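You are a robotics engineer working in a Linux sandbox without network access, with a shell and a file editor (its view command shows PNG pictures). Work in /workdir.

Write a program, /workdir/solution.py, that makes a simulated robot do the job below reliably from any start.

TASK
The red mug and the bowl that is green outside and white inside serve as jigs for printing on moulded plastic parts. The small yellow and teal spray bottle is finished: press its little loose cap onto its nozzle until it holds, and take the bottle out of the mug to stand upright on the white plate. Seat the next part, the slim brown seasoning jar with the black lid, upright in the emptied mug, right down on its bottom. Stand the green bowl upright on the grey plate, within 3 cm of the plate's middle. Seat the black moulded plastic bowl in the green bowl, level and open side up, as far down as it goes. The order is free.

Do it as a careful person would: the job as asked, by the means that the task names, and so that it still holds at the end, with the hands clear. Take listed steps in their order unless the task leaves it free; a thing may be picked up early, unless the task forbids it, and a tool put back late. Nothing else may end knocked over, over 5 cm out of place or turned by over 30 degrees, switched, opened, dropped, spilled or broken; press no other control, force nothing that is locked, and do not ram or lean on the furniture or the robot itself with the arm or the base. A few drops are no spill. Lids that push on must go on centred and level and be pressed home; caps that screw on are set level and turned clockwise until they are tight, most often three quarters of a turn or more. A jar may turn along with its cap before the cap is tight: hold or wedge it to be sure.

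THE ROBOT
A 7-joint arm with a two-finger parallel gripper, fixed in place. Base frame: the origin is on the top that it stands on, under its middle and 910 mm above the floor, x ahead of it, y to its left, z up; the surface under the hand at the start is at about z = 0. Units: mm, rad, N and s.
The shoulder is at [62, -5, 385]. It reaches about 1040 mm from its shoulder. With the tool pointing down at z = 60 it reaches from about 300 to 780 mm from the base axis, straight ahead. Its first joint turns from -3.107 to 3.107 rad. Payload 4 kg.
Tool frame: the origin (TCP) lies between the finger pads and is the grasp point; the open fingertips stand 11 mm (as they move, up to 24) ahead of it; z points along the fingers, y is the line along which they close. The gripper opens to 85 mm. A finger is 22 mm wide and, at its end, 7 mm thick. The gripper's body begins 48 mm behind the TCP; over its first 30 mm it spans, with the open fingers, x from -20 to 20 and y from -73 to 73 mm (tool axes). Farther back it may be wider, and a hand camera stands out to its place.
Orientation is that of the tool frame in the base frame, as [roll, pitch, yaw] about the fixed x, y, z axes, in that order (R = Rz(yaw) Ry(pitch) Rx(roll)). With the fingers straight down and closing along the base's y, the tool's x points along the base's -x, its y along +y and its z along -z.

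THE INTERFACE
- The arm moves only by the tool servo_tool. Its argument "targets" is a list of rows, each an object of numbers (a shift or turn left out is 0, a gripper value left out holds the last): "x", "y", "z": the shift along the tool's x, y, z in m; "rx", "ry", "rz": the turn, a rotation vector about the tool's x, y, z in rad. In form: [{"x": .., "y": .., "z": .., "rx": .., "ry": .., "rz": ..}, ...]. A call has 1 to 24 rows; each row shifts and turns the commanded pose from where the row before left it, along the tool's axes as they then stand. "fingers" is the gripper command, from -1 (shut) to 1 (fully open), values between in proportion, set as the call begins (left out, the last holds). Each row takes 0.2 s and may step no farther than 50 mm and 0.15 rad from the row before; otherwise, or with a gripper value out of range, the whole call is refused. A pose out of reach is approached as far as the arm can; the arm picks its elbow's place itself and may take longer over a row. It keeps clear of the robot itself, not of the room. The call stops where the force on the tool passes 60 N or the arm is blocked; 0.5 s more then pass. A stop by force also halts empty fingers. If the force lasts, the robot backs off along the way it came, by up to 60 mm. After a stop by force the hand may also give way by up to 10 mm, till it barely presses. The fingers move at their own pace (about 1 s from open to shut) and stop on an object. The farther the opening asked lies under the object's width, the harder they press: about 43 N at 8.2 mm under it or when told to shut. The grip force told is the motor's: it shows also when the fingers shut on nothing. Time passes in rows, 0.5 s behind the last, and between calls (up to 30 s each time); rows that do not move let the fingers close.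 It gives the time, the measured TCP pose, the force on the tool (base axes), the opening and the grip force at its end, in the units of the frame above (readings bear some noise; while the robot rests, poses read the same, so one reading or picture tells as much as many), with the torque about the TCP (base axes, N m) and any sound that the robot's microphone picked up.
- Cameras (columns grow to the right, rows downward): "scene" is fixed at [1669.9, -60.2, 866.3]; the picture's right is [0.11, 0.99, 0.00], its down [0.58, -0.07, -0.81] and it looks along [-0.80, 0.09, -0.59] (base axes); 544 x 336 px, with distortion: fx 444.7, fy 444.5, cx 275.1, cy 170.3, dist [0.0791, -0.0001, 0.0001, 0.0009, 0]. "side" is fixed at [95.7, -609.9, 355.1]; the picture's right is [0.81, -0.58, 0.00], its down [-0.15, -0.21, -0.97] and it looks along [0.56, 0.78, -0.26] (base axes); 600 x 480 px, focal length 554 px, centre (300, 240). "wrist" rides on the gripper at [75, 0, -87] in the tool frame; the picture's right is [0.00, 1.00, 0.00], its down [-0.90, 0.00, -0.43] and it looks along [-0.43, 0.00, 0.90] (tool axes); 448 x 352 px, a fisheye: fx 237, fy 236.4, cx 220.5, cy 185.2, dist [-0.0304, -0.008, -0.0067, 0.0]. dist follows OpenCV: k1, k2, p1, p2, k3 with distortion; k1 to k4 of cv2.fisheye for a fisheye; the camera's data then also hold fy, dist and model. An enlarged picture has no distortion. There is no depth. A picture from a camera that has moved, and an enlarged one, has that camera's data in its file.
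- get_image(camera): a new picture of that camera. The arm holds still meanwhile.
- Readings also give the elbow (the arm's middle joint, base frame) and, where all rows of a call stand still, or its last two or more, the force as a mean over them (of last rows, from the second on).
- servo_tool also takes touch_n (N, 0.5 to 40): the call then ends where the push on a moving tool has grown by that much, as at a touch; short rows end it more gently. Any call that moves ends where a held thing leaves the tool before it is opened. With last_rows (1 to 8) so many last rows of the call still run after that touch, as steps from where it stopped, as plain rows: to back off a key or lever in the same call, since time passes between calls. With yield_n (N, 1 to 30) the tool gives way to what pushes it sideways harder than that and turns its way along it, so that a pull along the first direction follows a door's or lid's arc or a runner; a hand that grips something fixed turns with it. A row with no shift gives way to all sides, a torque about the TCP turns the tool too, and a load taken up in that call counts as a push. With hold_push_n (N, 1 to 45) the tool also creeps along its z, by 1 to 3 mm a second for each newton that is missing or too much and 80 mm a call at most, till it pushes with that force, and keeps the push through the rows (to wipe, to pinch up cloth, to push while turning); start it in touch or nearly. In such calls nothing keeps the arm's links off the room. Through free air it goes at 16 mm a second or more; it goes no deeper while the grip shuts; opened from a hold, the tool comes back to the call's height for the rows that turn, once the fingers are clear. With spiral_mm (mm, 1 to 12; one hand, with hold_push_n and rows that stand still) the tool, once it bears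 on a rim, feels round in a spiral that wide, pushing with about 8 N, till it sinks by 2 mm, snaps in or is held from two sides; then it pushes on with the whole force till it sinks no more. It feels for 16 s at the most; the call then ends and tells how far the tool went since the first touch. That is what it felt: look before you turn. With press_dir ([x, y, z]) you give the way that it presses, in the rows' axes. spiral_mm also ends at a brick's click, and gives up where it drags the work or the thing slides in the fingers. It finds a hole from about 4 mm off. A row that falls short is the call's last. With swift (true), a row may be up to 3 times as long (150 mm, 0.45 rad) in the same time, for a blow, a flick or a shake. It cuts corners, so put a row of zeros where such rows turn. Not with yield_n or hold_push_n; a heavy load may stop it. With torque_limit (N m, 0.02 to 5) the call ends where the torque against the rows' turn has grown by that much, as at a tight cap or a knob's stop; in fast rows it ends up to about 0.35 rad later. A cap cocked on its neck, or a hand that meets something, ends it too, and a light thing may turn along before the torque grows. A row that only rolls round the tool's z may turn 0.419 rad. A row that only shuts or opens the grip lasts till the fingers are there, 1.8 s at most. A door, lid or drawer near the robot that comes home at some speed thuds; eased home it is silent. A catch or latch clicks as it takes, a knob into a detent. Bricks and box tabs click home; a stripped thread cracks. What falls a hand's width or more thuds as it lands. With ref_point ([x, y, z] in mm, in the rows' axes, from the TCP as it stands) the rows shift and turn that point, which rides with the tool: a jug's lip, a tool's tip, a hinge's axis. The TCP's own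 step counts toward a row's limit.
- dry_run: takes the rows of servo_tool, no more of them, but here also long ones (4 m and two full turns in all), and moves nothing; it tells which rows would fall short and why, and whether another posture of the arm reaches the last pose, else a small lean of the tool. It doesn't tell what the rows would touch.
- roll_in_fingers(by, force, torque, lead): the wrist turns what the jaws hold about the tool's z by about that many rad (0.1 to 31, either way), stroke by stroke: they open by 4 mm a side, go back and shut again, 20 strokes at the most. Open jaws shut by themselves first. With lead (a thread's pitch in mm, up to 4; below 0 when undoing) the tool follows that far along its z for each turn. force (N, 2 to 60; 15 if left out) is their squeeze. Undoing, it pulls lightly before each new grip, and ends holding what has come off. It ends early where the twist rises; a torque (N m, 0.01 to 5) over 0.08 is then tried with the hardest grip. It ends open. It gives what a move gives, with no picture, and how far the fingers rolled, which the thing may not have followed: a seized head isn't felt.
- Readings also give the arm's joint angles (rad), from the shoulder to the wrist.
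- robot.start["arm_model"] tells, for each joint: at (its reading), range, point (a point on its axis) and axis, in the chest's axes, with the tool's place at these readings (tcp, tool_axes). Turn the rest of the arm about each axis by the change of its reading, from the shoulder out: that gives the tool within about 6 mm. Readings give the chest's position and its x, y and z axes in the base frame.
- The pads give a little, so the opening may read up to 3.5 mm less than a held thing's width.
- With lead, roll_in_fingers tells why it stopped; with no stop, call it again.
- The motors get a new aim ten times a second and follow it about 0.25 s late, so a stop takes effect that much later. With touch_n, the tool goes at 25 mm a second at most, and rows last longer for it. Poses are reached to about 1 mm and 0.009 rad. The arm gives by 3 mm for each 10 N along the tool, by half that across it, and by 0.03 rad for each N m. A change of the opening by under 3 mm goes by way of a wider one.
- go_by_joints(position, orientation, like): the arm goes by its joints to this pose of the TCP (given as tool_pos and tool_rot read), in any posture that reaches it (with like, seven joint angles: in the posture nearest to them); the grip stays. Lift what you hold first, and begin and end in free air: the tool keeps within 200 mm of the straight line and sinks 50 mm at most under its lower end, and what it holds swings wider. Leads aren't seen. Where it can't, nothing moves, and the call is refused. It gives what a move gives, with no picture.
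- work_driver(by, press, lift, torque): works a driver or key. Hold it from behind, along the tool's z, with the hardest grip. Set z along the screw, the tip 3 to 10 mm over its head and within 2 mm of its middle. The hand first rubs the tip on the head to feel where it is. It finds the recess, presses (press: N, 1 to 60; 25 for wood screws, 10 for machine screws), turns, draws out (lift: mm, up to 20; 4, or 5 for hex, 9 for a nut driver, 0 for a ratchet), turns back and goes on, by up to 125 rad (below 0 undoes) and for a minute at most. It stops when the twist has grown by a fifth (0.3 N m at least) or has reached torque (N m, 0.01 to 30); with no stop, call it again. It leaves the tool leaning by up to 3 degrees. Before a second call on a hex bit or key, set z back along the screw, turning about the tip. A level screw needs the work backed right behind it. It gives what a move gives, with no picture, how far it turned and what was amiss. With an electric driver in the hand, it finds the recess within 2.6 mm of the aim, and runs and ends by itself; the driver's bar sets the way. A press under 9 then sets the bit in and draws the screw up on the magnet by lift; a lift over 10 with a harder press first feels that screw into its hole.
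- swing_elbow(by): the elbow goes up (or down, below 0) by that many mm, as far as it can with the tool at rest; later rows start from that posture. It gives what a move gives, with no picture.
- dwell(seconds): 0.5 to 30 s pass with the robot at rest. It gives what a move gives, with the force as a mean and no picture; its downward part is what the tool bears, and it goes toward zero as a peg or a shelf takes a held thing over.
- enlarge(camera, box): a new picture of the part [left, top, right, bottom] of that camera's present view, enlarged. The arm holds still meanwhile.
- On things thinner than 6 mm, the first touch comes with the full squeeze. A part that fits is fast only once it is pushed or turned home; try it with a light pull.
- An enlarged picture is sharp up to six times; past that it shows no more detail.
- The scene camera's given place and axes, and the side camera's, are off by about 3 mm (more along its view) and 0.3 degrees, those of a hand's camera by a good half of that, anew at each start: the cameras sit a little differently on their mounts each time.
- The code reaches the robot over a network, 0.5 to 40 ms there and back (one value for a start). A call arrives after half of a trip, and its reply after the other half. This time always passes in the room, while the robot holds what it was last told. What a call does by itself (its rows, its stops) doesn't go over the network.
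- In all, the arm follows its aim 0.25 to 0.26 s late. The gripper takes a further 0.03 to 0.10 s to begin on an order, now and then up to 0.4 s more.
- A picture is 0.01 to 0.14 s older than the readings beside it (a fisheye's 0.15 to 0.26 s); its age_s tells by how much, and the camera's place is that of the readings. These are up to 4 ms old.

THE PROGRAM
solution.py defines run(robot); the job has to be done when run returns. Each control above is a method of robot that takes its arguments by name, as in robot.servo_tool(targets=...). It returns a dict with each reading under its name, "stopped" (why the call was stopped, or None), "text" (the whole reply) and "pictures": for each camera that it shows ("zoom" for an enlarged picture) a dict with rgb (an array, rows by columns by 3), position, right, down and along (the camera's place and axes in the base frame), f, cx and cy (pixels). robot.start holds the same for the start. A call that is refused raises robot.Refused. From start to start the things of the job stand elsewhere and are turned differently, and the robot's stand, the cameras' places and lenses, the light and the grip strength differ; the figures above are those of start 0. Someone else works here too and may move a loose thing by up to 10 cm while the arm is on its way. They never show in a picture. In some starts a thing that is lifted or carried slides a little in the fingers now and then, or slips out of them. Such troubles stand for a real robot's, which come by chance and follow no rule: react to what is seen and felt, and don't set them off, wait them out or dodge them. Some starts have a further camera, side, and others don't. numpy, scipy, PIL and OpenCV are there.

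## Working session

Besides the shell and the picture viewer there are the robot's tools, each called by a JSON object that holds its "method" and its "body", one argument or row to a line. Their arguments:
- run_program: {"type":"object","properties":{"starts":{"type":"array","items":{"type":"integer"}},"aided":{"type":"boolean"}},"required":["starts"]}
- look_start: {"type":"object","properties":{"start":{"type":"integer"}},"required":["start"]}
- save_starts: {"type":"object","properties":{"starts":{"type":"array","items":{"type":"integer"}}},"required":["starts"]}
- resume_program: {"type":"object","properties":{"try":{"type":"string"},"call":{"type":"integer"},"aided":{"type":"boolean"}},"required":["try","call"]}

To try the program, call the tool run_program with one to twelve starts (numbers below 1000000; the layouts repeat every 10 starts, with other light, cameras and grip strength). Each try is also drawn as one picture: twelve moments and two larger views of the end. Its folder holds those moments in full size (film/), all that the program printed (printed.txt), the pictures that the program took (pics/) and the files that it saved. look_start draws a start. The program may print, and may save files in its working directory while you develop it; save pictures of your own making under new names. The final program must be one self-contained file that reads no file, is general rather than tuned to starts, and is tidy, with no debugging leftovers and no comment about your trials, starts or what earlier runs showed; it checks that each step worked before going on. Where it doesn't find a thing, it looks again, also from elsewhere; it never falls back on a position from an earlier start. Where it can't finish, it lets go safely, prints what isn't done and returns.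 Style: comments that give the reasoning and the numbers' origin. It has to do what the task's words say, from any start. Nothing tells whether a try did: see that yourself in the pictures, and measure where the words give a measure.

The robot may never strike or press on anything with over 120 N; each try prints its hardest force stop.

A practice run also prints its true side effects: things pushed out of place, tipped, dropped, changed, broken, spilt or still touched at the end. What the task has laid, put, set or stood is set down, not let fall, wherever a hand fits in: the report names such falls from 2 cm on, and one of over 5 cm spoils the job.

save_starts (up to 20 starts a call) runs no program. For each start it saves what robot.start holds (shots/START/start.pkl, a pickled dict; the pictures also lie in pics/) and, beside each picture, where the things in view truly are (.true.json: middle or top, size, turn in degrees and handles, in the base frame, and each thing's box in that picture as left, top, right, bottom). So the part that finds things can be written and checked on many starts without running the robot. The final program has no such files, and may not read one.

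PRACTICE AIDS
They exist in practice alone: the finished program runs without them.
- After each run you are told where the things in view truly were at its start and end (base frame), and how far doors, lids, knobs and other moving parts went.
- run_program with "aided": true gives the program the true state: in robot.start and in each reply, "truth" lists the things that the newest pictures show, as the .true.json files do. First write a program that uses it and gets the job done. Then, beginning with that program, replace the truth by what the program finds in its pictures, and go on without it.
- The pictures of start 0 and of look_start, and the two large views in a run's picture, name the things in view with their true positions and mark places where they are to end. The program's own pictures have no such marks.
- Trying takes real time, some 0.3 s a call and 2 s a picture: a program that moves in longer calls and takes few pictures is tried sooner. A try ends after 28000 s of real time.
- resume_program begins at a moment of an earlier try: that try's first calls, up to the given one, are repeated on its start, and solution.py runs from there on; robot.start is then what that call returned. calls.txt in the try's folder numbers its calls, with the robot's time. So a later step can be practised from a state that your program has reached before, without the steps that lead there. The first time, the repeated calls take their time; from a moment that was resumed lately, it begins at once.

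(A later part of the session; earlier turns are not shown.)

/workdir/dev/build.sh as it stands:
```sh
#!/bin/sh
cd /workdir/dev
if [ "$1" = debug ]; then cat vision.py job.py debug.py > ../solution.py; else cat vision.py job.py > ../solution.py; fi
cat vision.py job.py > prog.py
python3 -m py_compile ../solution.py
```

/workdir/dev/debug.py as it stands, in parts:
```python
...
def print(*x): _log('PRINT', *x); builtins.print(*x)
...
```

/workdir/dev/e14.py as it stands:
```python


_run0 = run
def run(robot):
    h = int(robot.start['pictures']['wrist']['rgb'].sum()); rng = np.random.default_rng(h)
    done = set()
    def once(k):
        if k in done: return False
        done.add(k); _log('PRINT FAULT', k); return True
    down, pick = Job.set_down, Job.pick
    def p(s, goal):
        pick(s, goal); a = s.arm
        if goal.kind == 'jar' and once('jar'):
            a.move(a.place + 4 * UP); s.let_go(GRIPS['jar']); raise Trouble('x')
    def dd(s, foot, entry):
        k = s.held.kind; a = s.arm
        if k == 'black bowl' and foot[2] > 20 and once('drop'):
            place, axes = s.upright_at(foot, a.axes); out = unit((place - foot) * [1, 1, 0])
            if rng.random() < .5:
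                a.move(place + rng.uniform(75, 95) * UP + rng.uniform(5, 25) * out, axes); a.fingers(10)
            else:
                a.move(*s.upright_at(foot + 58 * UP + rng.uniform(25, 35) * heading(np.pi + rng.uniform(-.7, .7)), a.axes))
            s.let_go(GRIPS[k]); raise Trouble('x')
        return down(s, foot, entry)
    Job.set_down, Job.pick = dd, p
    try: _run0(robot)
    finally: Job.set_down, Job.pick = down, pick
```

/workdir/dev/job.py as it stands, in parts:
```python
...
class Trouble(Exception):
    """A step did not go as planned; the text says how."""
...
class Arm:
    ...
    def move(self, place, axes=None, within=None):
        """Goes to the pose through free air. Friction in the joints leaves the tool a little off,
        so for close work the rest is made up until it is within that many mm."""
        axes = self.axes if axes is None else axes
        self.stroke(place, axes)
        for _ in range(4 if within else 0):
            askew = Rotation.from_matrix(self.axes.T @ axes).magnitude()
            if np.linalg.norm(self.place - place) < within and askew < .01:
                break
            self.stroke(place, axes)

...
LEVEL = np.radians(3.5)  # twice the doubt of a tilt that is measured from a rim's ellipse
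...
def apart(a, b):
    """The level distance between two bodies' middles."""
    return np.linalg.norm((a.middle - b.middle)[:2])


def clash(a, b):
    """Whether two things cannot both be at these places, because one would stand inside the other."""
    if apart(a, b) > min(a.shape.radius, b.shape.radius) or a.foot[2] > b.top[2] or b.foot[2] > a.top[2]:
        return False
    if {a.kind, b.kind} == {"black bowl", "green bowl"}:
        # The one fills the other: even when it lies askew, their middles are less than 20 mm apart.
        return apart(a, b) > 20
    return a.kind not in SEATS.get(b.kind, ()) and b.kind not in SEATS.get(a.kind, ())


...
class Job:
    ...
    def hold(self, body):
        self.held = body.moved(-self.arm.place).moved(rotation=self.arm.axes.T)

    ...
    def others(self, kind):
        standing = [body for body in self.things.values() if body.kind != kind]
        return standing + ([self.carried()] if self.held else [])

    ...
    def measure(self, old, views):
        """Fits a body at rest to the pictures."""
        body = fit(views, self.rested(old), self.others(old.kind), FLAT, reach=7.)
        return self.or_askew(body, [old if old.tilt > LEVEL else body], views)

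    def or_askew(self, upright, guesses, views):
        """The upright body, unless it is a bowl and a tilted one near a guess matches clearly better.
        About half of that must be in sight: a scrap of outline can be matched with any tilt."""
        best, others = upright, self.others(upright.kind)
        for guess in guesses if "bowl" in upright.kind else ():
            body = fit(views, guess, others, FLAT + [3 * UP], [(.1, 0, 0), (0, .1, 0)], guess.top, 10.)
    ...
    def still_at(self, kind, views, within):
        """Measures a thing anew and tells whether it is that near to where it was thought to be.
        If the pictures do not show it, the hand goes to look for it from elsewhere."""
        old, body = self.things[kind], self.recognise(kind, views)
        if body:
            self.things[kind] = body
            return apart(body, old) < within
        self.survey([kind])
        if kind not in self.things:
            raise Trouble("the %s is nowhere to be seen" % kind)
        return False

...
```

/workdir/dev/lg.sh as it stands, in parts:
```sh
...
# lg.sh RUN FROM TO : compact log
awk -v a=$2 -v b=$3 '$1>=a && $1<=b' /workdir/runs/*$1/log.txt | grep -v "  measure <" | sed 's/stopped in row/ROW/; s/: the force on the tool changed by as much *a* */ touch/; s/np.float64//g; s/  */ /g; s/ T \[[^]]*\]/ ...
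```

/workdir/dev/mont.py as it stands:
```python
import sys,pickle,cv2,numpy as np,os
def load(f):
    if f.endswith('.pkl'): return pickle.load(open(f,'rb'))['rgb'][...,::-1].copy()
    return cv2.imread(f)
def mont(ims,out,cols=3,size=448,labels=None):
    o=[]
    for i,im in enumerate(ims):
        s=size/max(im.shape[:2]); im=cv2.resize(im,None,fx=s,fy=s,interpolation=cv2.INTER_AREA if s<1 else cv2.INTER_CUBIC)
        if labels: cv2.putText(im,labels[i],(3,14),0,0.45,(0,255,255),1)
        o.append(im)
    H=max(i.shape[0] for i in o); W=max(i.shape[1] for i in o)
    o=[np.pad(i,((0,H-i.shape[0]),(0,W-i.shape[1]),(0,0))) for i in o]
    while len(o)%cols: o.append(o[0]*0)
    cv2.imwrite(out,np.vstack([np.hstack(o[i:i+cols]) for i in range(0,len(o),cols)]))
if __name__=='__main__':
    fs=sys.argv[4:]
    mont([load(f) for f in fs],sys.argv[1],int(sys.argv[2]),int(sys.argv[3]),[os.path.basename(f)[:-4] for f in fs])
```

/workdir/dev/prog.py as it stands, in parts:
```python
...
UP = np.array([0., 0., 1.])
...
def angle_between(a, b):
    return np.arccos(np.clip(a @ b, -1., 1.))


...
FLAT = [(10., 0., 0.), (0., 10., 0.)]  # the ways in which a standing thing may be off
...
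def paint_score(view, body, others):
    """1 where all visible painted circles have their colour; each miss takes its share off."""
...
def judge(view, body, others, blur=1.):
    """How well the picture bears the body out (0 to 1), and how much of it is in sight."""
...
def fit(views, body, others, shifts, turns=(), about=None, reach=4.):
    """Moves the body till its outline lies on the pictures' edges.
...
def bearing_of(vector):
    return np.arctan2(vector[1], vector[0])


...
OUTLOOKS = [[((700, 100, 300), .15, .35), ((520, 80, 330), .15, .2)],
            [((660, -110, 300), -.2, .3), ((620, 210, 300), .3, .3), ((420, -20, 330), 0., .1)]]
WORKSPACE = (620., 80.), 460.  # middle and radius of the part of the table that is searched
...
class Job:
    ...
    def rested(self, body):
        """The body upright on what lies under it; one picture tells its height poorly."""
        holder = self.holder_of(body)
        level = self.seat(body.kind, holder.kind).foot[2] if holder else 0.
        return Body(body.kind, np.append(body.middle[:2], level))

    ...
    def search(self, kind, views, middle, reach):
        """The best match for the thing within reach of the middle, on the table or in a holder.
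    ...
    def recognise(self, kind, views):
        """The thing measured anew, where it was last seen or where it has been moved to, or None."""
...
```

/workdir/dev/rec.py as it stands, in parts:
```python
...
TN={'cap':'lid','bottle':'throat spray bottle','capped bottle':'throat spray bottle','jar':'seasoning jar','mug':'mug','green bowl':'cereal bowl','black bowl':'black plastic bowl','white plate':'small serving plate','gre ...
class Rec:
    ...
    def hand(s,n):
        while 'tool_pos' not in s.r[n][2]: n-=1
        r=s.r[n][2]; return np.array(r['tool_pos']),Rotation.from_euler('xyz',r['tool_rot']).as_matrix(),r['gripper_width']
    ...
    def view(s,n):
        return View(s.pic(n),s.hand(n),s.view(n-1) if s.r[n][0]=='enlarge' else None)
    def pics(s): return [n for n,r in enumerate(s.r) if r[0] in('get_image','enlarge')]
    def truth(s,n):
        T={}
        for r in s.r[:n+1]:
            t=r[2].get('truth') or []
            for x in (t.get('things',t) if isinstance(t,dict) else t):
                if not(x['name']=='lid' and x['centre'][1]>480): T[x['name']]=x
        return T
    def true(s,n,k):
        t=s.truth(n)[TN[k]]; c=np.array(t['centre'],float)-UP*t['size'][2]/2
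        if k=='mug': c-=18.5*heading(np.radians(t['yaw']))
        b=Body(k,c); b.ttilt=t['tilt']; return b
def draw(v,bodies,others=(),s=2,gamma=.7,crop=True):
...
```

View /workdir/dev/sheet.png

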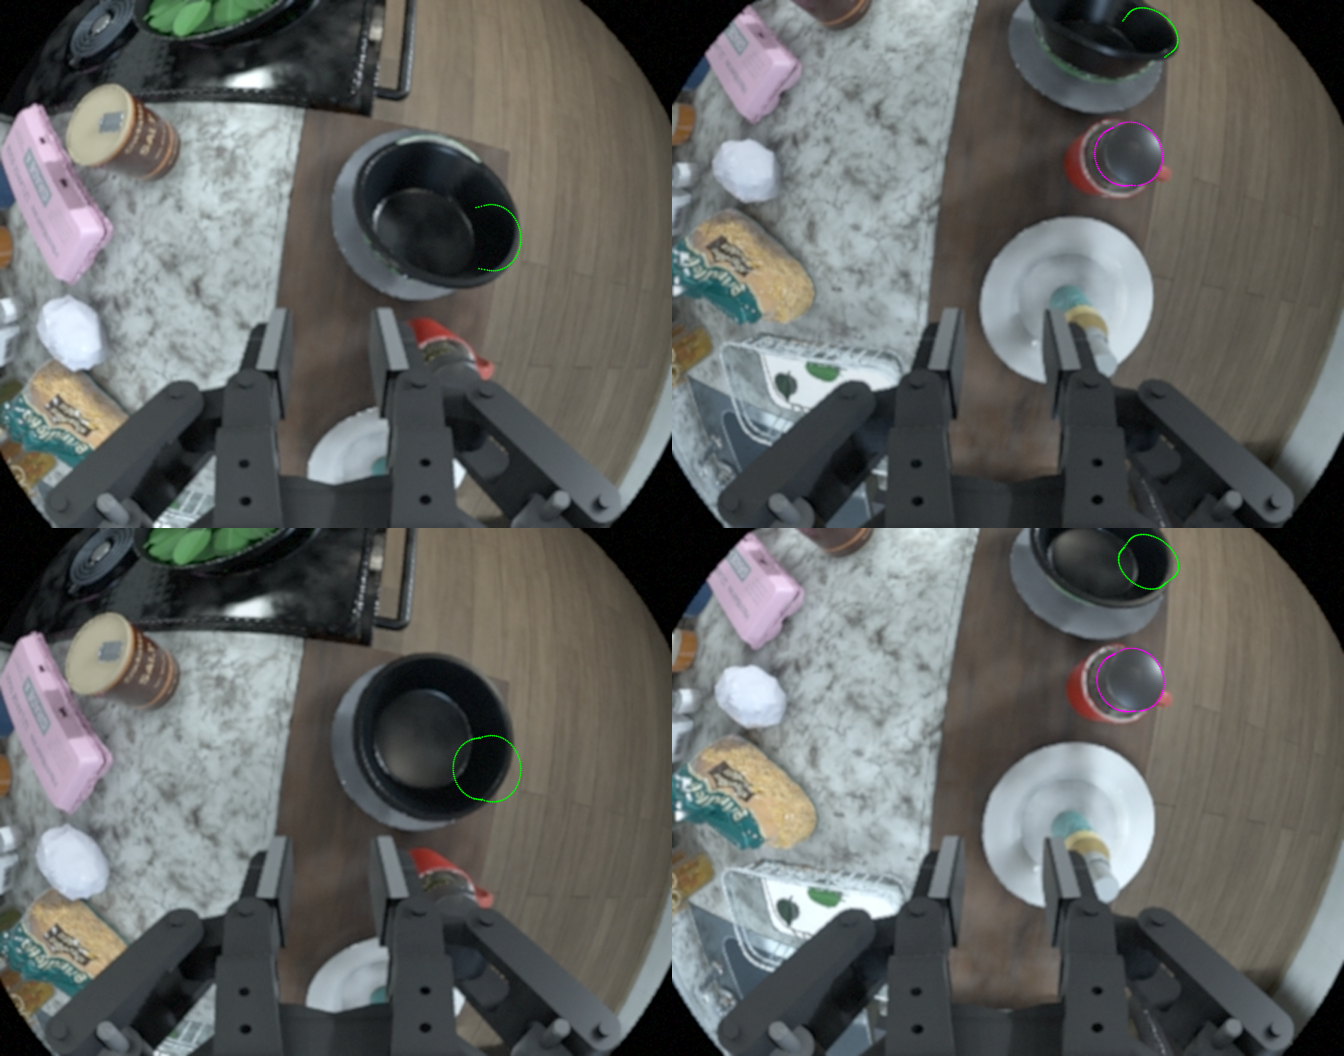

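```bash
cd /workdir/dev; cat > tp10.py <<'E'
from rec import *
R=Rec('/workdir/runs/038_start172'); V=[R.view(239)]; n=239; T=R.truth(n)
th={k:R.true(n,k) for k in ('white plate','grey plate','green bowl','black bowl','mug','jar','capped bottle') if TN[k] in T}
oth=[b for k,b in th.items() if k!='black bowl']
j=Job.__new__(Job); j.held=None; j.things=th
V0=[R.view(236)]; old=j.search('black bowl',V0,th['green bowl'].foot,100.); print(old.foot,np.degrees(old.tilt),old.score)
a=fit(V,old,oth,FLAT+[3*UP],[(.1,0,0),(0,.1,0)],old.top,10.); f=fit(V,old,oth,FLAT,reach=7.); u=fit(V,j.rested(old),oth,FLAT,reach=7.)
for b in (a,f,u): print(b.foot,np.degrees(b.tilt).round(),round(b.score,2),np.round(judge(V[0],b,oth),2)*100,paint_score(V[0],b,oth))
cv2.imwrite('sheet.png',np.hstack([draw(V0[0],[old],oth,crop=False,s=1.5),draw(V[0],[f,u],oth,crop=False,s=1.5)]))
E
python3 tp10.py; f=../runs/038_start171/log.txt; n=$(grep -n "FAULT drop" $f | head -1 | cut -d: -f1); sed -n "$n,\$p" $f | grep "black\|PRINT\|approach\|fingers': -1" | grep -v "^ *[0-9]* *measure <" | sed 's/  */ /g; s/np.float64//g' | cut -c1-170 | head -64
```

```text
[861.1   6.9  57.1] 32.37089145420283 0.8583784535722385
[864.    9.7  57.1] 30.0 0.83 [83. 47.] 1.0
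[861.4   6.7  57.1] 32.0 0.83 [83. 43.] 1.0
[871.   13.8  34.5] 0.0 0.56 [56. 53.] 1.0
252 PRINT FAULT drop
254 !!! MOVED black plastic bowl [818.0, 28.0, 125.0] [832.0, 16.0, 79.0] 28
256 PRINT Trouble: x
256 survey ['white plate', 'grey plate', 'green bowl', 'black bowl', 'mug', 'capped bottle', 'jar']
262 search 'black bowl' (460.0) -> <black bowl [819.2 22.5 52.4] tilt 28.5 sc 0.80 ERR [-0.3 0. -0.6] ttilt 28>
262 transfer 'black bowl' 'green bowl'
262 pick <black bowl [842.3 9.3 34.5] tilt 0.0 sc 0.00 ERR [ 10.3 -6.7 -15. ] ttilt 28>
262 plan_grip <black bowl [819.2 22.5 52.4] tilt 28.5 sc 0.80 ERR [-0.3 0. -0.6] ttilt 28> <black bowl [842.3 9.3 34.5] tilt 0.0 sc 0.00 ERR [ 10.3 -6.7 -15. ] ttilt 28> 
262 approach 'black bowl'
266 recognise 'black bowl' -> <black bowl [819.3 24.7 49.9] tilt 28.6 sc 0.84 ERR [-0.6 1.3 -3.2] ttilt 28>
269 recognise 'black bowl' -> <black bowl [819.2 22.5 51.8] tilt 28.2 sc 0.81 ERR [-0.5 0. -1.2] ttilt 28>
274 approach -> False
274 plan_grip <black bowl [819.2 22.5 51.8] tilt 28.2 sc 0.81 ERR [-0.5 0. -1.2] ttilt 28> <black bowl [842.3 9.3 34.5] tilt 0.0 sc 0.00 ERR [ 10.3 -6.7 -15. ] ttilt 28> 
274 approach 'black bowl'
279 recognise 'black bowl' -> <black bowl [819.5 24.6 50. ] tilt 28.6 sc 0.79 ERR [-0.5 1.1 -3.1] ttilt 28>
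282 recognise 'black bowl' -> <black bowl [819.3 24.1 50.1] tilt 28.1 sc 0.80 ERR [-0.8 1. -2.9] ttilt 28>
287 approach -> False
287 plan_grip <black bowl [819.3 24.1 50.1] tilt 28.1 sc 0.80 ERR [-0.8 1. -2.9] ttilt 28> <black bowl [842.3 9.3 34.5] tilt 0.0 sc 0.00 ERR [ 10.3 -6.7 -15. ] ttilt 28> 
287 approach 'black bowl'
292 recognise 'black bowl' -> <black bowl [819.7 24.4 48.6] tilt 28.1 sc 0.77 ERR [-0.5 1. -4.4] ttilt 28>
295 recognise 'black bowl' -> <black bowl [819.8 23. 49.9] tilt 27.6 sc 0.82 ERR [-0.3 0.4 -3. ] ttilt 28>
300 approach -> False
300 plan_grip <black bowl [819.8 23. 49.9] tilt 27.6 sc 0.82 ERR [-0.3 0.4 -3. ] ttilt 28> <black bowl [842.3 9.3 34.5] tilt 0.0 sc 0.00 ERR [ 10.3 -6.7 -15. ] ttilt 28> 
300 approach 'black bowl'
305 recognise 'black bowl' -> <black bowl [819.8 24.5 48.6] tilt 27.9 sc 0.84 ERR [-0.4 1.2 -4.4] ttilt 28>
308 search 'black bowl' array([829.7, 23.6, 34.5]) (125.0) -> <black bowl [819.1 22.7 52. ] tilt 28.5 sc 0.80 ERR [-0.5 0. -1.1] ttilt 28>
308 recognise 'black bowl' -> <black bowl [819.1 22.7 52. ] tilt 28.5 sc 0.80 ERR [-0.5 0. -1.1] ttilt 28>
313 approach -> False
313 plan_grip <black bowl [819.1 22.7 52. ] tilt 28.5 sc 0.80 ERR [-0.5 0. -1.1] ttilt 28> <black bowl [842.3 9.3 34.5] tilt 0.0 sc 0.00 ERR [ 10.3 -6.7 -15. ] ttilt 28> 
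313 approach 'black bowl'
318 recognise 'black bowl' -> <black bowl [819.3 24.7 50. ] tilt 28.8 sc 0.77 ERR [-0.7 1.2 -3.2] ttilt 28>
321 search 'black bowl' array([829.5, 23.2, 34.5]) (125.0) -> <black bowl [819.5 24.9 49.2] tilt 28.1 sc 0.80 ERR [-0.8 1.4 -3.8] ttilt 28>
321 recognise 'black bowl' -> <black bowl [819.5 24.9 49.2] tilt 28.1 sc 0.80 ERR [-0.8 1.4 -3.8] ttilt 28>
326 approach -> False
326 pick RAISES Trouble('no sound grip on the black bowl')
326 transfer RAISES Trouble('no sound grip on the black bowl')
326 PRINT Trouble: no sound grip on the black bowl
327 survey ['white plate', 'grey plate', 'green bowl', 'black bowl', 'mug', 'capped bottle', 'jar']
333 search 'black bowl' (460.0) -> <black bowl [821.6 21.8 48.6] tilt 28.7 sc 0.82 ERR [ 2.3 -0.4 -4.6] ttilt 28>
333 transfer 'black bowl' 'green bowl'
333 pick <black bowl [842.3 9.3 34.5] tilt 0.0 sc 0.00 ERR [ 10.3 -6.7 -15. ] ttilt 28>
333 plan_grip <black bowl [821.6 21.8 48.6] tilt 28.7 sc 0.82 ERR [ 2.3 -0.4 -4.6] ttilt 28> <black bowl [842.3 9.3 34.5] tilt 0.0 sc 0.00 ERR [ 10.3 -6.7 -15. ] ttilt 28
333 approach 'black bowl'
337 recognise 'black bowl' -> <black bowl [819.3 24.7 49.6] tilt 28.6 sc 0.79 ERR [-0.6 1.5 -3.5] ttilt 28>
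340 recognise 'black bowl' -> <black bowl [819.2 23.3 50.8] tilt 28.3 sc 0.78 ERR [-0.6 0.4 -2.2] ttilt 28>
345 approach -> False
345 plan_grip <black bowl [819.2 23.3 50.8] tilt 28.3 sc 0.78 ERR [-0.6 0.4 -2.2] ttilt 28> <black bowl [842.3 9.3 34.5] tilt 0.0 sc 0.00 ERR [ 10.3 -6.7 -15. ] ttilt 28>
345 approach 'black bowl'
350 recognise 'black bowl' -> <black bowl [819.8 24.6 48.4] tilt 28.0 sc 0.77 ERR [-0.6 1. -4.6] ttilt 28>
353 recognise 'black bowl' -> <black bowl [819.4 23.8 50.1] tilt 28.1 sc 0.84 ERR [-0.5 0.9 -2.9] ttilt 28>
358 approach -> False
358 plan_grip <black bowl [819.4 23.8 50.1] tilt 28.1 sc 0.84 ERR [-0.5 0.9 -2.9] ttilt 28> <black bowl [842.3 9.3 34.5] tilt 0.0 sc 0.00 ERR [ 10.3 -6.7 -15. ] ttilt 28>
358 approach 'black bowl'
363 recognise 'black bowl' -> <black bowl [819.9 24.5 48.8] tilt 28.1 sc 0.78 ERR [-0.4 1.2 -4.2] ttilt 28>
366 recognise 'black bowl' -> <black bowl [819.6 23.3 50.1] tilt 27.9 sc 0.77 ERR [-0.4 0.5 -2.9] ttilt 28>
371 approach -> True
372 !!! MOVED black plastic bowl [832.0, 16.0, 79.0] [828.0, 15.0, 79.0] 28
372 . servo 1 {'fingers': -1.0} [799.6 59.1 141.5] F [0.0, -0.2, 0.3] T [-0.02, -0.05, -0.01] w 2.6 
375 measure_held -> <black bowl [817.1 22.1 170.5] tilt 28.0 sc 0.00 ERR [ 1.2 0.3 -2.5] ttilt 29> hs 0.81 inhand [-43.2 50.7 74.9] axis [30.8 18.3]
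381 measure_held -> <black bowl [742.6 -73.3 176.4] tilt 0.1 sc 0.00 ERR [ 1.6 -1.3 -1.1] ttilt 1> hs 0.96 inhand [-43.6 50.6 74.3] axis [30.8 18.3]
385 measure_held -> <black bowl [838.8 9.7 90.1] tilt 0.2 sc 0.00 ERR [ 0.8 -1.4 -1.4] ttilt 1> hs 0.90 inhand [-43.5 50.6 73.8] axis [30.8 18.3]
392 measure_held -> <black bowl [839.7 9.5 35.6] tilt 0.3 sc 0.00 ERR [ 0.7 -0.7 -0.9] ttilt 1> hs 0.91 inhand [-43.1 50.3 73.4] axis [30.8 18.3]
395 inspect 'black bowl'
398 recognise 'black bowl' -> <black bowl [839.4 13.1 32. ] tilt 4.6 sc 0.90 ERR [ 1.3 0.7 -2.6] ttilt 3>
```

View /workdir/dev/sheet.png

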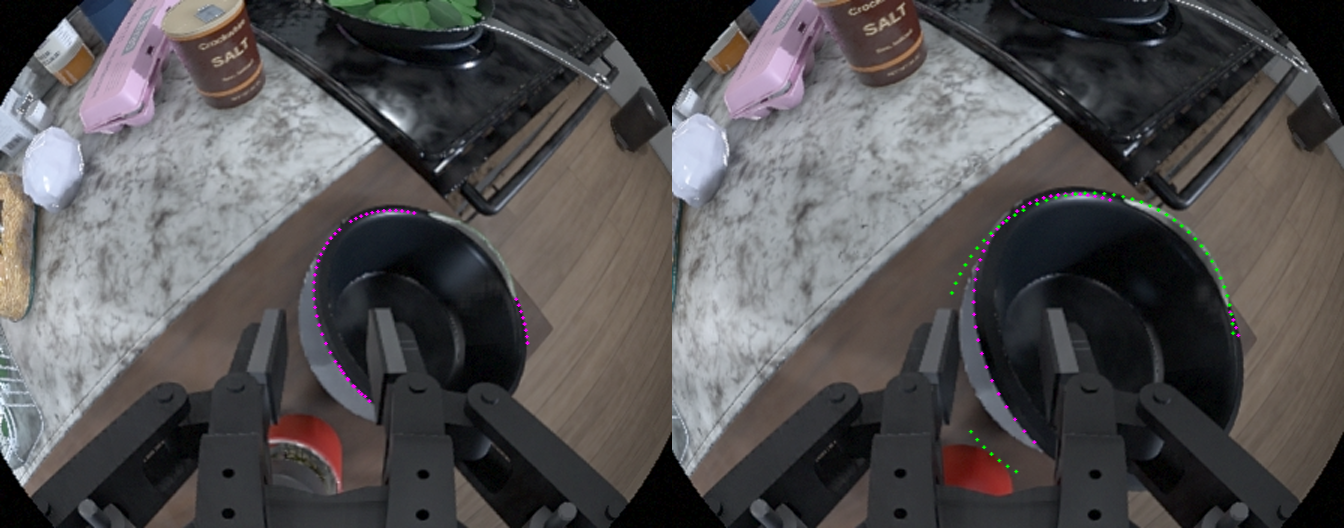

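```bash
cd /workdir/dev; python3 - <<'E'
s=open('job.py').read()
def rep(a,b):
    global s
    assert s.count(a)==1,a
    s=s.replace(a,b)
rep('''        body = fit(views, self.rested(old), self.others(old.kind), FLAT, reach=7.)
        return self.or_askew(body, [old if old.tilt > LEVEL else body], views)
''','''        body = fit(views, self.rested(old), self.others(old.kind), FLAT, reach=7.)
        if old.tilt < LEVEL:
            return self.or_askew(body, [body], views)
        # Where the picture shows too little to measure the tilt anew, the known one may still hold.
        best = self.or_askew(body, [old], views)
        kept = fit(views, old, self.others(old.kind), FLAT, reach=7.)
        return kept if kept.score > best.score + .05 else best
''')
rep('''            return apart(body, old) < within
''','''            return apart(body, old) < within and angle_between(body.axis, old.axis) < 3 * LEVEL
''')
rep('''        """Measures a thing anew and tells whether it is that near to where it was thought to be.
''','''        """Measures a thing anew and tells whether it stands as was thought, within that many mm.
''')
rep('''    if apart(a, b) > min(a.shape.radius, b.shape.radius) or''','''    if apart(a, b) > max(a.shape.radius, b.shape.radius) or''')
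rep('''        for _ in range(4 if within else 0):
            askew =''','''        for _ in range(4 if within else 0):
            # The heaviest load weighs under 5 N.
            if np.linalg.norm(self.reply["ft_force"]) > 12:
                raise Trouble("the hand has met something")
            askew =''')
open('job.py','w').write(s)
E
python3 - <<'E'
# forces at the end of free moves in past logs (no touch, no fingers), and bowl weights
import glob,re,numpy as np
F=[]
for f in sorted(glob.glob('/workdir/runs/03[1-8]*/log.txt'))+sorted(glob.glob('/workdir/runs/02[0-2]*/log.txt')):
    for l in open(f):
        m=re.search(r"^ *(\d+) +\. servo \d+  \[.*?\] F \[(.*?)\]",l)
        if m: F.append((np.linalg.norm(np.array(m[2].split(','),float)),f[14:-8],m[1]))
F.sort(reverse=True); print(len(F),np.percentile([x[0] for x in F],[50,90,99,99.8]).round(1)); print([(round(a),b,c) for a,b,c in F[:24]])
E
grep -n "inspect" job.py
```

```text
8087 [0.9 2.9 4.3 5.7]
[(36, '038_start172', '241'), (21, '038_start172', '240'), (20, '038_start176', '229'), (18, '038_start176', '228'), (14, '038_start176', '227'), (12, '038_start173', '263'), (12, '038_start176', '226'), (11, '038_start173', '262'), (11, '021_start100', '157'), (10, '038_start172', '242'), (9, '038_start173', '261'), (7, '038_start176', '225'), (7, '032_start133', '181'), (6, '038_start173', '260'), (6, '021_start103', '334'), (6, '021_start101', '451'), (6, '033_start149', '26'), (6, '031_start126', '126'), (6, '033_start140', '44'), (6, '038_start172', '167'), (5, '020_start92', '133'), (5, '022_start112', '263'), (5, '022_start119', '187'), (5, '022_start113', '186')]
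679:    def inspect(self, kind):
710:                return self.inspect(kind)
721:        self.inspect(home.kind)
767:                return self.inspect(self.bottle)
```

```bash
cd /workdir; for p in "176 214 236" "173 250 268"; do set -- $p; awk -v a=$2 -v b=$3 '$1>=a && $1<=b' runs/038_start$1/log.txt | grep -v "^ *[0-9]* *measure <[^b]\|recognise '[wgmcj]" | sed 's/  */ /g; s/np.float64//g' | cut -c1-175 | tail -26; echo; done
```

```text
221 recognise 'black bowl' -> <black bowl [896.2 5.7 55.7] tilt 32.5 sc 0.74 ERR [ 3.1 -5.1 -0.4] ttilt 37>
222 !!! MOVED cereal bowl [891.0, 10.0, 40.0] [874.0, 24.0, 40.0] 0
222 !!! MOVED black plastic bowl [879.0, 18.0, 81.0] [875.0, 23.0, 64.0] 4
222 . servo 4 [822. 67.1 95.6] F [0.3, 0.0, -0.7] T [-0.04, 0.05, -0.02] w 29.9 
224 measure <black bowl [896.2 5.7 55.7] tilt 32.5 sc 0.74 ERR [ 7.1 -10.1 16.6] ttilt 4> -> <black bowl [874.7 12.9 34.5] tilt 0.0 sc 0.66 ERR [ -0.3 -10.1 0. ] ttilt 4>
224 search 'black bowl' array([874.7, 12.9, 34.5]) (125.0) -> <black bowl [869.1 14.9 46.7] tilt 13.6 sc 0.75 ERR [ 0.6 -10.6 11.4] ttilt 4>
224 recognise 'black bowl' -> <black bowl [874.7 12.9 34.5] tilt 0.0 sc 0.66 ERR [ -0.3 -10.1 0. ] ttilt 4>
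225 !!! MOVED seasoning jar [733.0, -18.0, 70.0] [731.0, -26.0, 73.0] 8
225 !!! MOVED black plastic bowl [875.0, 23.0, 64.0] [876.0, 24.0, 69.0] 6
225 . servo 8 [816.2 59.8 121.5] F [-0.9, 3.8, 6.0] T [-0.43, 0.65, -0.23] w 29.9 
226 . servo 1 [815.4 59.9 121.6] F [-2.3, 4.4, 10.4] T [-0.77, 1.09, -0.39] w 29.9 
227 . servo 1 [815.5 60.2 120.9] F [-2.2, 5.6, 12.3] T [-0.96, 1.32, -0.52] w 29.9 
228 . servo 1 [817.1 60.2 120.8] F [-2.5, 5.9, 17.3] T [-1.19, 1.63, -0.64] w 29.9 
229 . servo 1 [815. 58.9 120.6] F [-1.0, 6.0, 18.6] T [-1.35, 1.85, -0.7] w 29.9 
230 !!! MOVED seasoning jar [731.0, -28.0, 73.0] [733.0, -24.0, 72.0] 5
230 . servo 6 {'touch_n': 6} [819.5 63.3 119.9] F [-0.3, 1.1, 1.3] T [-0.05, 0.07, -0.12] w 29.9 stopped in row 3: the force on the tool changed by as much a 
231 !!! MOVED seasoning jar [733.0, -24.0, 72.0] [727.0, -21.0, 71.0] 2
231 . servo 2 [776.8 53.6 124. ] F [0.3, 0.2, 0.2] T [-0.01, 0.02, -0.02] w 29.9 
231 approach -> False
231 plan_grip <black bowl [874.7 12.9 34.5] tilt 0.0 sc 0.66 ERR [ -1.3 -10.1 0. ] ttilt 5> <black bowl [889.5 7.4 34.5] tilt 0.0 sc 0.00 ERR [ 13.5 -15.6 0. ] ttilt 5> None -
231 approach 'black bowl'
232 . servo 3 [775.4 55. 214.4] F [0.3, -0.8, 1.5] T [0.0, -0.01, 0.02] w 29.9 
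233 . servo 9 [802.7 72.5 215.4] F [-0.3, -0.5, -0.3] T [0.0, 0.01, -0.02] w 29.9 
234 . servo 1 {'fingers': -0.29} [802.8 72.4 214.9] F [-0.2, -0.4, 0.3] T [0.01, -0.03, -0.02] w 29.9 
236 measure <black bowl [874.7 12.9 34.5] tilt 0.0 sc 0.66 ERR [ -1.3 -10.1 0. ] ttilt 5> -> <black bowl [872.2 22.4 34.1] tilt 5.2 sc 0.90 ERR [-2.1 -2.7 -0.5] ttilt 5>
236 recognise 'black bowl' -> <black bowl [872.2 22.4 34.1] tilt 5.2 sc 0.90 ERR [-2.1 -2.7 -0.5] ttilt 5>

251 pick <black bowl [847. -79.3 34.5] tilt 0.0 sc 0.00 ERR [ 12. -6.3 -16. ] ttilt 31>
251 plan_grip <black bowl [819.8 -67.7 53.5] tilt 34.6 sc 0.77 ERR [ 0.3 -1.1 -2.2] ttilt 31> <black bowl [847. -79.3 34.5] tilt 0.0 sc 0.00 ERR [ 12. -6.3 -16. ] ttilt 31> No
251 approach 'black bowl'
252 . servo 10 [796.9 -52.2 213.5] F [0.3, 0.2, 0.1] T [0.02, -0.02, -0.02] w 30.1 
253 . servo 1 {'fingers': -0.29} [796.7 -52.2 214. ] F [0.6, 0.0, 0.0] T [-0.01, -0.03, 0.01] w 30.1 
255 measure <black bowl [819.8 -67.7 53.5] tilt 34.6 sc 0.77 ERR [ 0.3 -1.1 -2.2] ttilt 31> -> <black bowl [820.8 -67.9 53.9] tilt 31.5 sc 0.89 ERR [ 0. -0.8 -0.9] ttilt 31>
255 recognise 'black bowl' -> <black bowl [820.8 -67.9 53.9] tilt 31.5 sc 0.89 ERR [ 0. -0.8 -0.9] ttilt 31>
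256 . servo 2 [798.3 -44.3 167.2] F [0.7, 1.0, 0.5] T [-0.01, 0.04, -0.01] w 30.1 
258 measure <black bowl [820.8 -67.9 53.9] tilt 31.5 sc 0.89 ERR [ 0. -0.8 -0.9] ttilt 31> -> <black bowl [833.8 -67. 34.5] tilt 0.0 sc 0.58 ERR [ -1.2 6. -16. ] ttilt 31>
258 search 'black bowl' array([833.8, -67. , 34.5]) (125.0) -> None
258 recognise 'black bowl' -> <black bowl [833.8 -67. 34.5] tilt 0.0 sc 0.58 ERR [ -1.2 6. -16. ] ttilt 31>
259 !!! MOVED black plastic bowl [835.0, -73.0, 80.0] [834.0, -73.0, 94.0] 7
259 . servo 6 [769.3 -28.6 126. ] F [-1.2, -0.2, 3.7] T [-0.1, -0.05, 0.01] w 30.1 
260 !!! MOVED black plastic bowl [834.0, -73.0, 94.0] [849.0, -78.0, 64.0] 5
260 . servo 1 [769.3 -28.9 123.4] F [-0.1, -0.3, 6.4] T [-0.3, 0.56, 0.01] w 30.1 
261 . servo 1 [769.1 -28.9 123.4] F [0.1, -1.0, 9.2] T [-0.38, 0.78, 0.02] w 30.1 
262 . servo 1 [769.3 -28.4 123.1] F [-0.1, -0.4, 10.9] T [-0.49, 0.94, 0.09] w 30.1 
263 . servo 1 [769.2 -29.5 122.8] F [-0.1, 0.0, 11.8] T [-0.56, 1.09, 0.11] w 30.1 
264 . servo 6 {'touch_n': 6} [771.9 -28.1 123.8] F [-0.3, 0.5, 4.0] T [-0.18, 0.29, -0.05] w 30.1 stopped in row 3: the force on the tool changed by as much a 
265 . servo 2 [734.7 -34.2 135.2] F [-0.2, -0.1, 0.2] T [-0.01, -0.01, -0.03] w 30.1 
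265 approach -> False
265 plan_grip <black bowl [833.8 -67. 34.5] tilt 0.0 sc 0.58 ERR [-15.2 11. 0. ] ttilt 5> <black bowl [847. -79.3 34.5] tilt 0.0 sc 0.00 ERR [-2. -1.3 0. ] ttilt 5> None -> (a
265 approach 'black bowl'
266 . servo 3 [735.5 -32.5 214.7] F [-0.1, -1.3, 0.3] T [0.01, 0.04, -0.01] w 30.1 
267 . servo 8 [772.1 3.7 214.1] F [-0.2, 0.4, -0.1] T [0.01, 0.0, -0.01] w 30.1 
268 . servo 1 {'fingers': -0.29} [772.5 3.5 214.2] F [0.7, 1.3, 0.6] T [0.01, -0.01, 0.0] w 30.1 
```

```bash
cd /workdir; awk '$1>=207 && $1<=222' runs/038_start176/log.txt | grep "black\|servo" | sed 's/  */ /g; s/np.float64//g' | cut -c1-260 | tail -14; cd dev; cat > tp11.py <<'E'
from rec import *
R=Rec('/workdir/runs/038_start176'); ims=[]
for n in (221,224):
    v=R.view(n); ims.append(cv2.resize((255*(v.camera['rgb'][...,::-1]/255)**.7).astype(np.uint8),None,fx=1.5,fy=1.5))
cv2.imwrite('sheet.png',np.hstack(ims)); print(R.truth(221)['black plastic bowl'])
E
python3 tp11.py
```

```text
209 . servo 7 [ 661.4 -109. 299.1] F [0.6, 0.2, 0.1] T [0.03, -0.03, -0.01] w 29.9 
212 . servo 10 [620.6 207.4 299.1] F [0.5, 0.2, 0.0] T [0.02, -0.06, 0.03] w 29.9 
215 . servo 9 [418.6 -19.6 330. ] F [0.7, -0.4, 0.5] T [0.0, 0.0, -0.02] w 29.9 
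217 transfer 'black bowl' 'green bowl'
217 pick <black bowl [889.5 7.4 34.5] tilt 0.0 sc 0.00 ERR [ 10.5 -10.6 -17. ] ttilt 37>
217 plan_grip <black bowl [856.7 27. 58.6] tilt 43.5 sc 0.71 ERR [-4.5 -0.7 -1. ] ttilt 37> <black bowl [889.5 7.4 34.5] tilt 0.0 sc 0.00 ERR [ 10.5 -10.6 -17. ] ttilt 37> None -> (array([-0.5, 0.9, 0. ]), -1, 1.0)
217 approach 'black bowl'
218 . servo 13 [847.4 39.3 218.7] F [0.5, -0.4, 0.6] T [0.01, -0.02, 0.01] w 29.9 
219 . servo 1 {'fingers': -0.29} [846.1 40.1 217. ] F [-1.3, 0.3, 0.6] T [-0.01, 0.01, 0.01] w 29.9 
221 measure <black bowl [856.7 27. 58.6] tilt 43.5 sc 0.71 ERR [-4.5 -0.7 -1. ] ttilt 37> -> <black bowl [875.8 21.3 34.5] tilt 0.0 sc 0.55 ERR [ -3.2 3.3 -17. ] ttilt 37>
221 search 'black bowl' array([875.8, 21.3, 34.5]) (125.0) -> <black bowl [896.2 5.7 55.7] tilt 32.5 sc 0.74 ERR [ 3.1 -5.1 -0.4] ttilt 37>
221 recognise 'black bowl' -> <black bowl [896.2 5.7 55.7] tilt 32.5 sc 0.74 ERR [ 3.1 -5.1 -0.4] ttilt 37>
222 !!! MOVED black plastic bowl [879.0, 18.0, 81.0] [875.0, 23.0, 64.0] 4
222 . servo 4 [822. 67.1 95.6] F [0.3, 0.0, -0.7] T [-0.04, 0.05, -0.02] w 29.9 
{'name': 'black plastic bowl', 'centre': [879.0, 18.0, 81.0], 'size': [152.0, 148.0, 59.0], 'yaw': 36.0, 'tilt': 37, 'foot_top_z': [-2.0, 165.0]}
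```

View /workdir/dev/sheet.png

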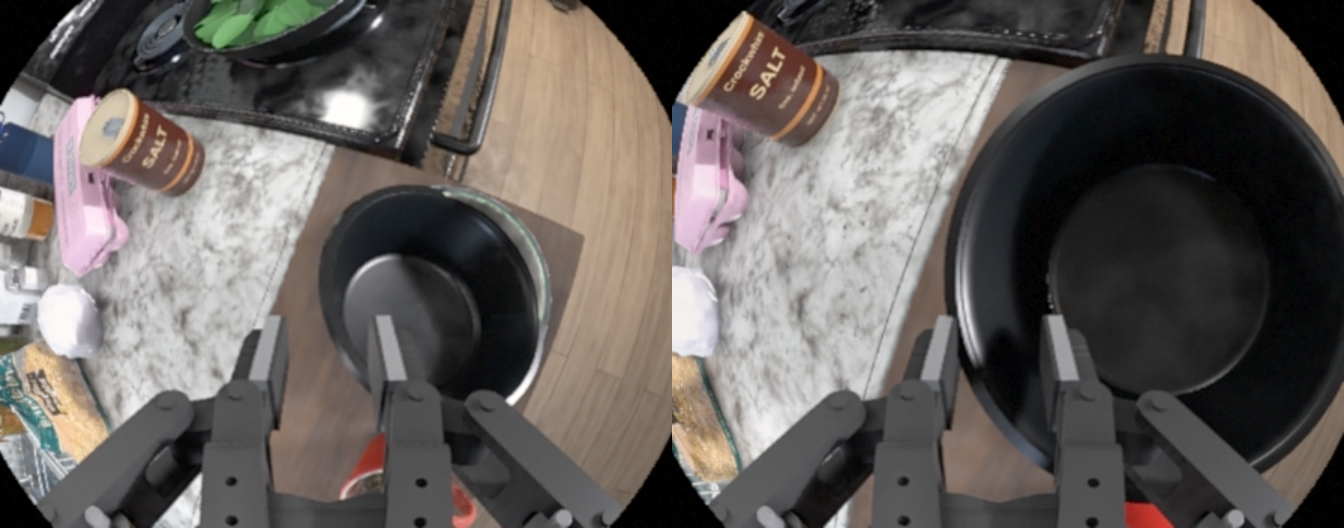

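```bash
cd /workdir/dev; sh build.sh; cat > tp12.py <<'E'
from rec import *
def D(b): return b and '%s tilt %.0f dir %.0f sc %.2f'%(b.foot,np.degrees(b.tilt),np.degrees(bearing_of(b.axis)),b.score)
for s,n0,ns in ((172,232,(236,239)),(173,251,(255,258)),(176,217,(221,)),(171,262,(266,269,273))):
    R=Rec('/workdir/runs/038_start%d'%s); P=R.pics()
    PL=[np.array(o[0],float) for g in OUTLOOKS for o in g]
    sv=[]
    for n in [n for n in P if n<=n0][::-1]:
        w=[i for i,p in enumerate(PL) if np.linalg.norm(p-R.hand(n)[0])<6]
        sv.insert(0,n)
        if w==[0]: break
    th={k:R.true(n0,k) for k in ('white plate','grey plate','green bowl','mug','jar','capped bottle')}
    j=Job.__new__(Job); j.held=None; j.things=th
    b=j.search('black bowl',[R.view(n) for n in sv],*WORKSPACE); print(s,sv,D(b)); th['black bowl']=b
    for n in ns:
        if n not in P: n=max(p for p in P if p<n)
        b=j.recognise('black bowl',[R.view(n)]); print('   ',n,D(b),'apart %.1f'%apart(b,th['black bowl'])); th['black bowl']=b
E
python3 tp12.py
```

```text
172 [220, 223, 226, 229, 232] [866.5  11.1  55.1] tilt 30 dir 3 sc 0.71
    236 [864.3  10.2  55.8] tilt 30 dir 4 sc 0.85 apart 2.5
    239 [864.1   9.7  57. ] tilt 30 dir 4 sc 0.83 apart 0.5
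173 [248, 251] [819.9 -66.6  56.6] tilt 35 dir -23 sc 0.77
    255 [821.2 -67.8  56.3] tilt 32 dir -23 sc 0.89 apart 0.5
    258 [821.2 -68.2  57. ] tilt 32 dir -22 sc 0.86 apart 0.4
176 [205, 208, 211, 214, 217] [862.4  26.5  59.9] tilt 38 dir -31 sc 0.70
    221 [861.5  26.7  59.9] tilt 38 dir -31 sc 0.82 apart 0.9
171 [259, 262] [819.6  26.5  55.8] tilt 29 dir -28 sc 0.80
    266 [818.   27.7  53.8] tilt 28 dir -31 sc 0.81 apart 2.2
    269 [817.8  27.1  54.7] tilt 28 dir -31 sc 0.83 apart 0.5
    273 [817.8  25.3  56.6] tilt 29 dir -27 sc 0.84 apart 1.2
```

```bash
cd /workdir/dev; cp job.py job_v9.py; cat vision.py job.py debug.py e14.py > ../solution.py
```

```text
(no output)
```

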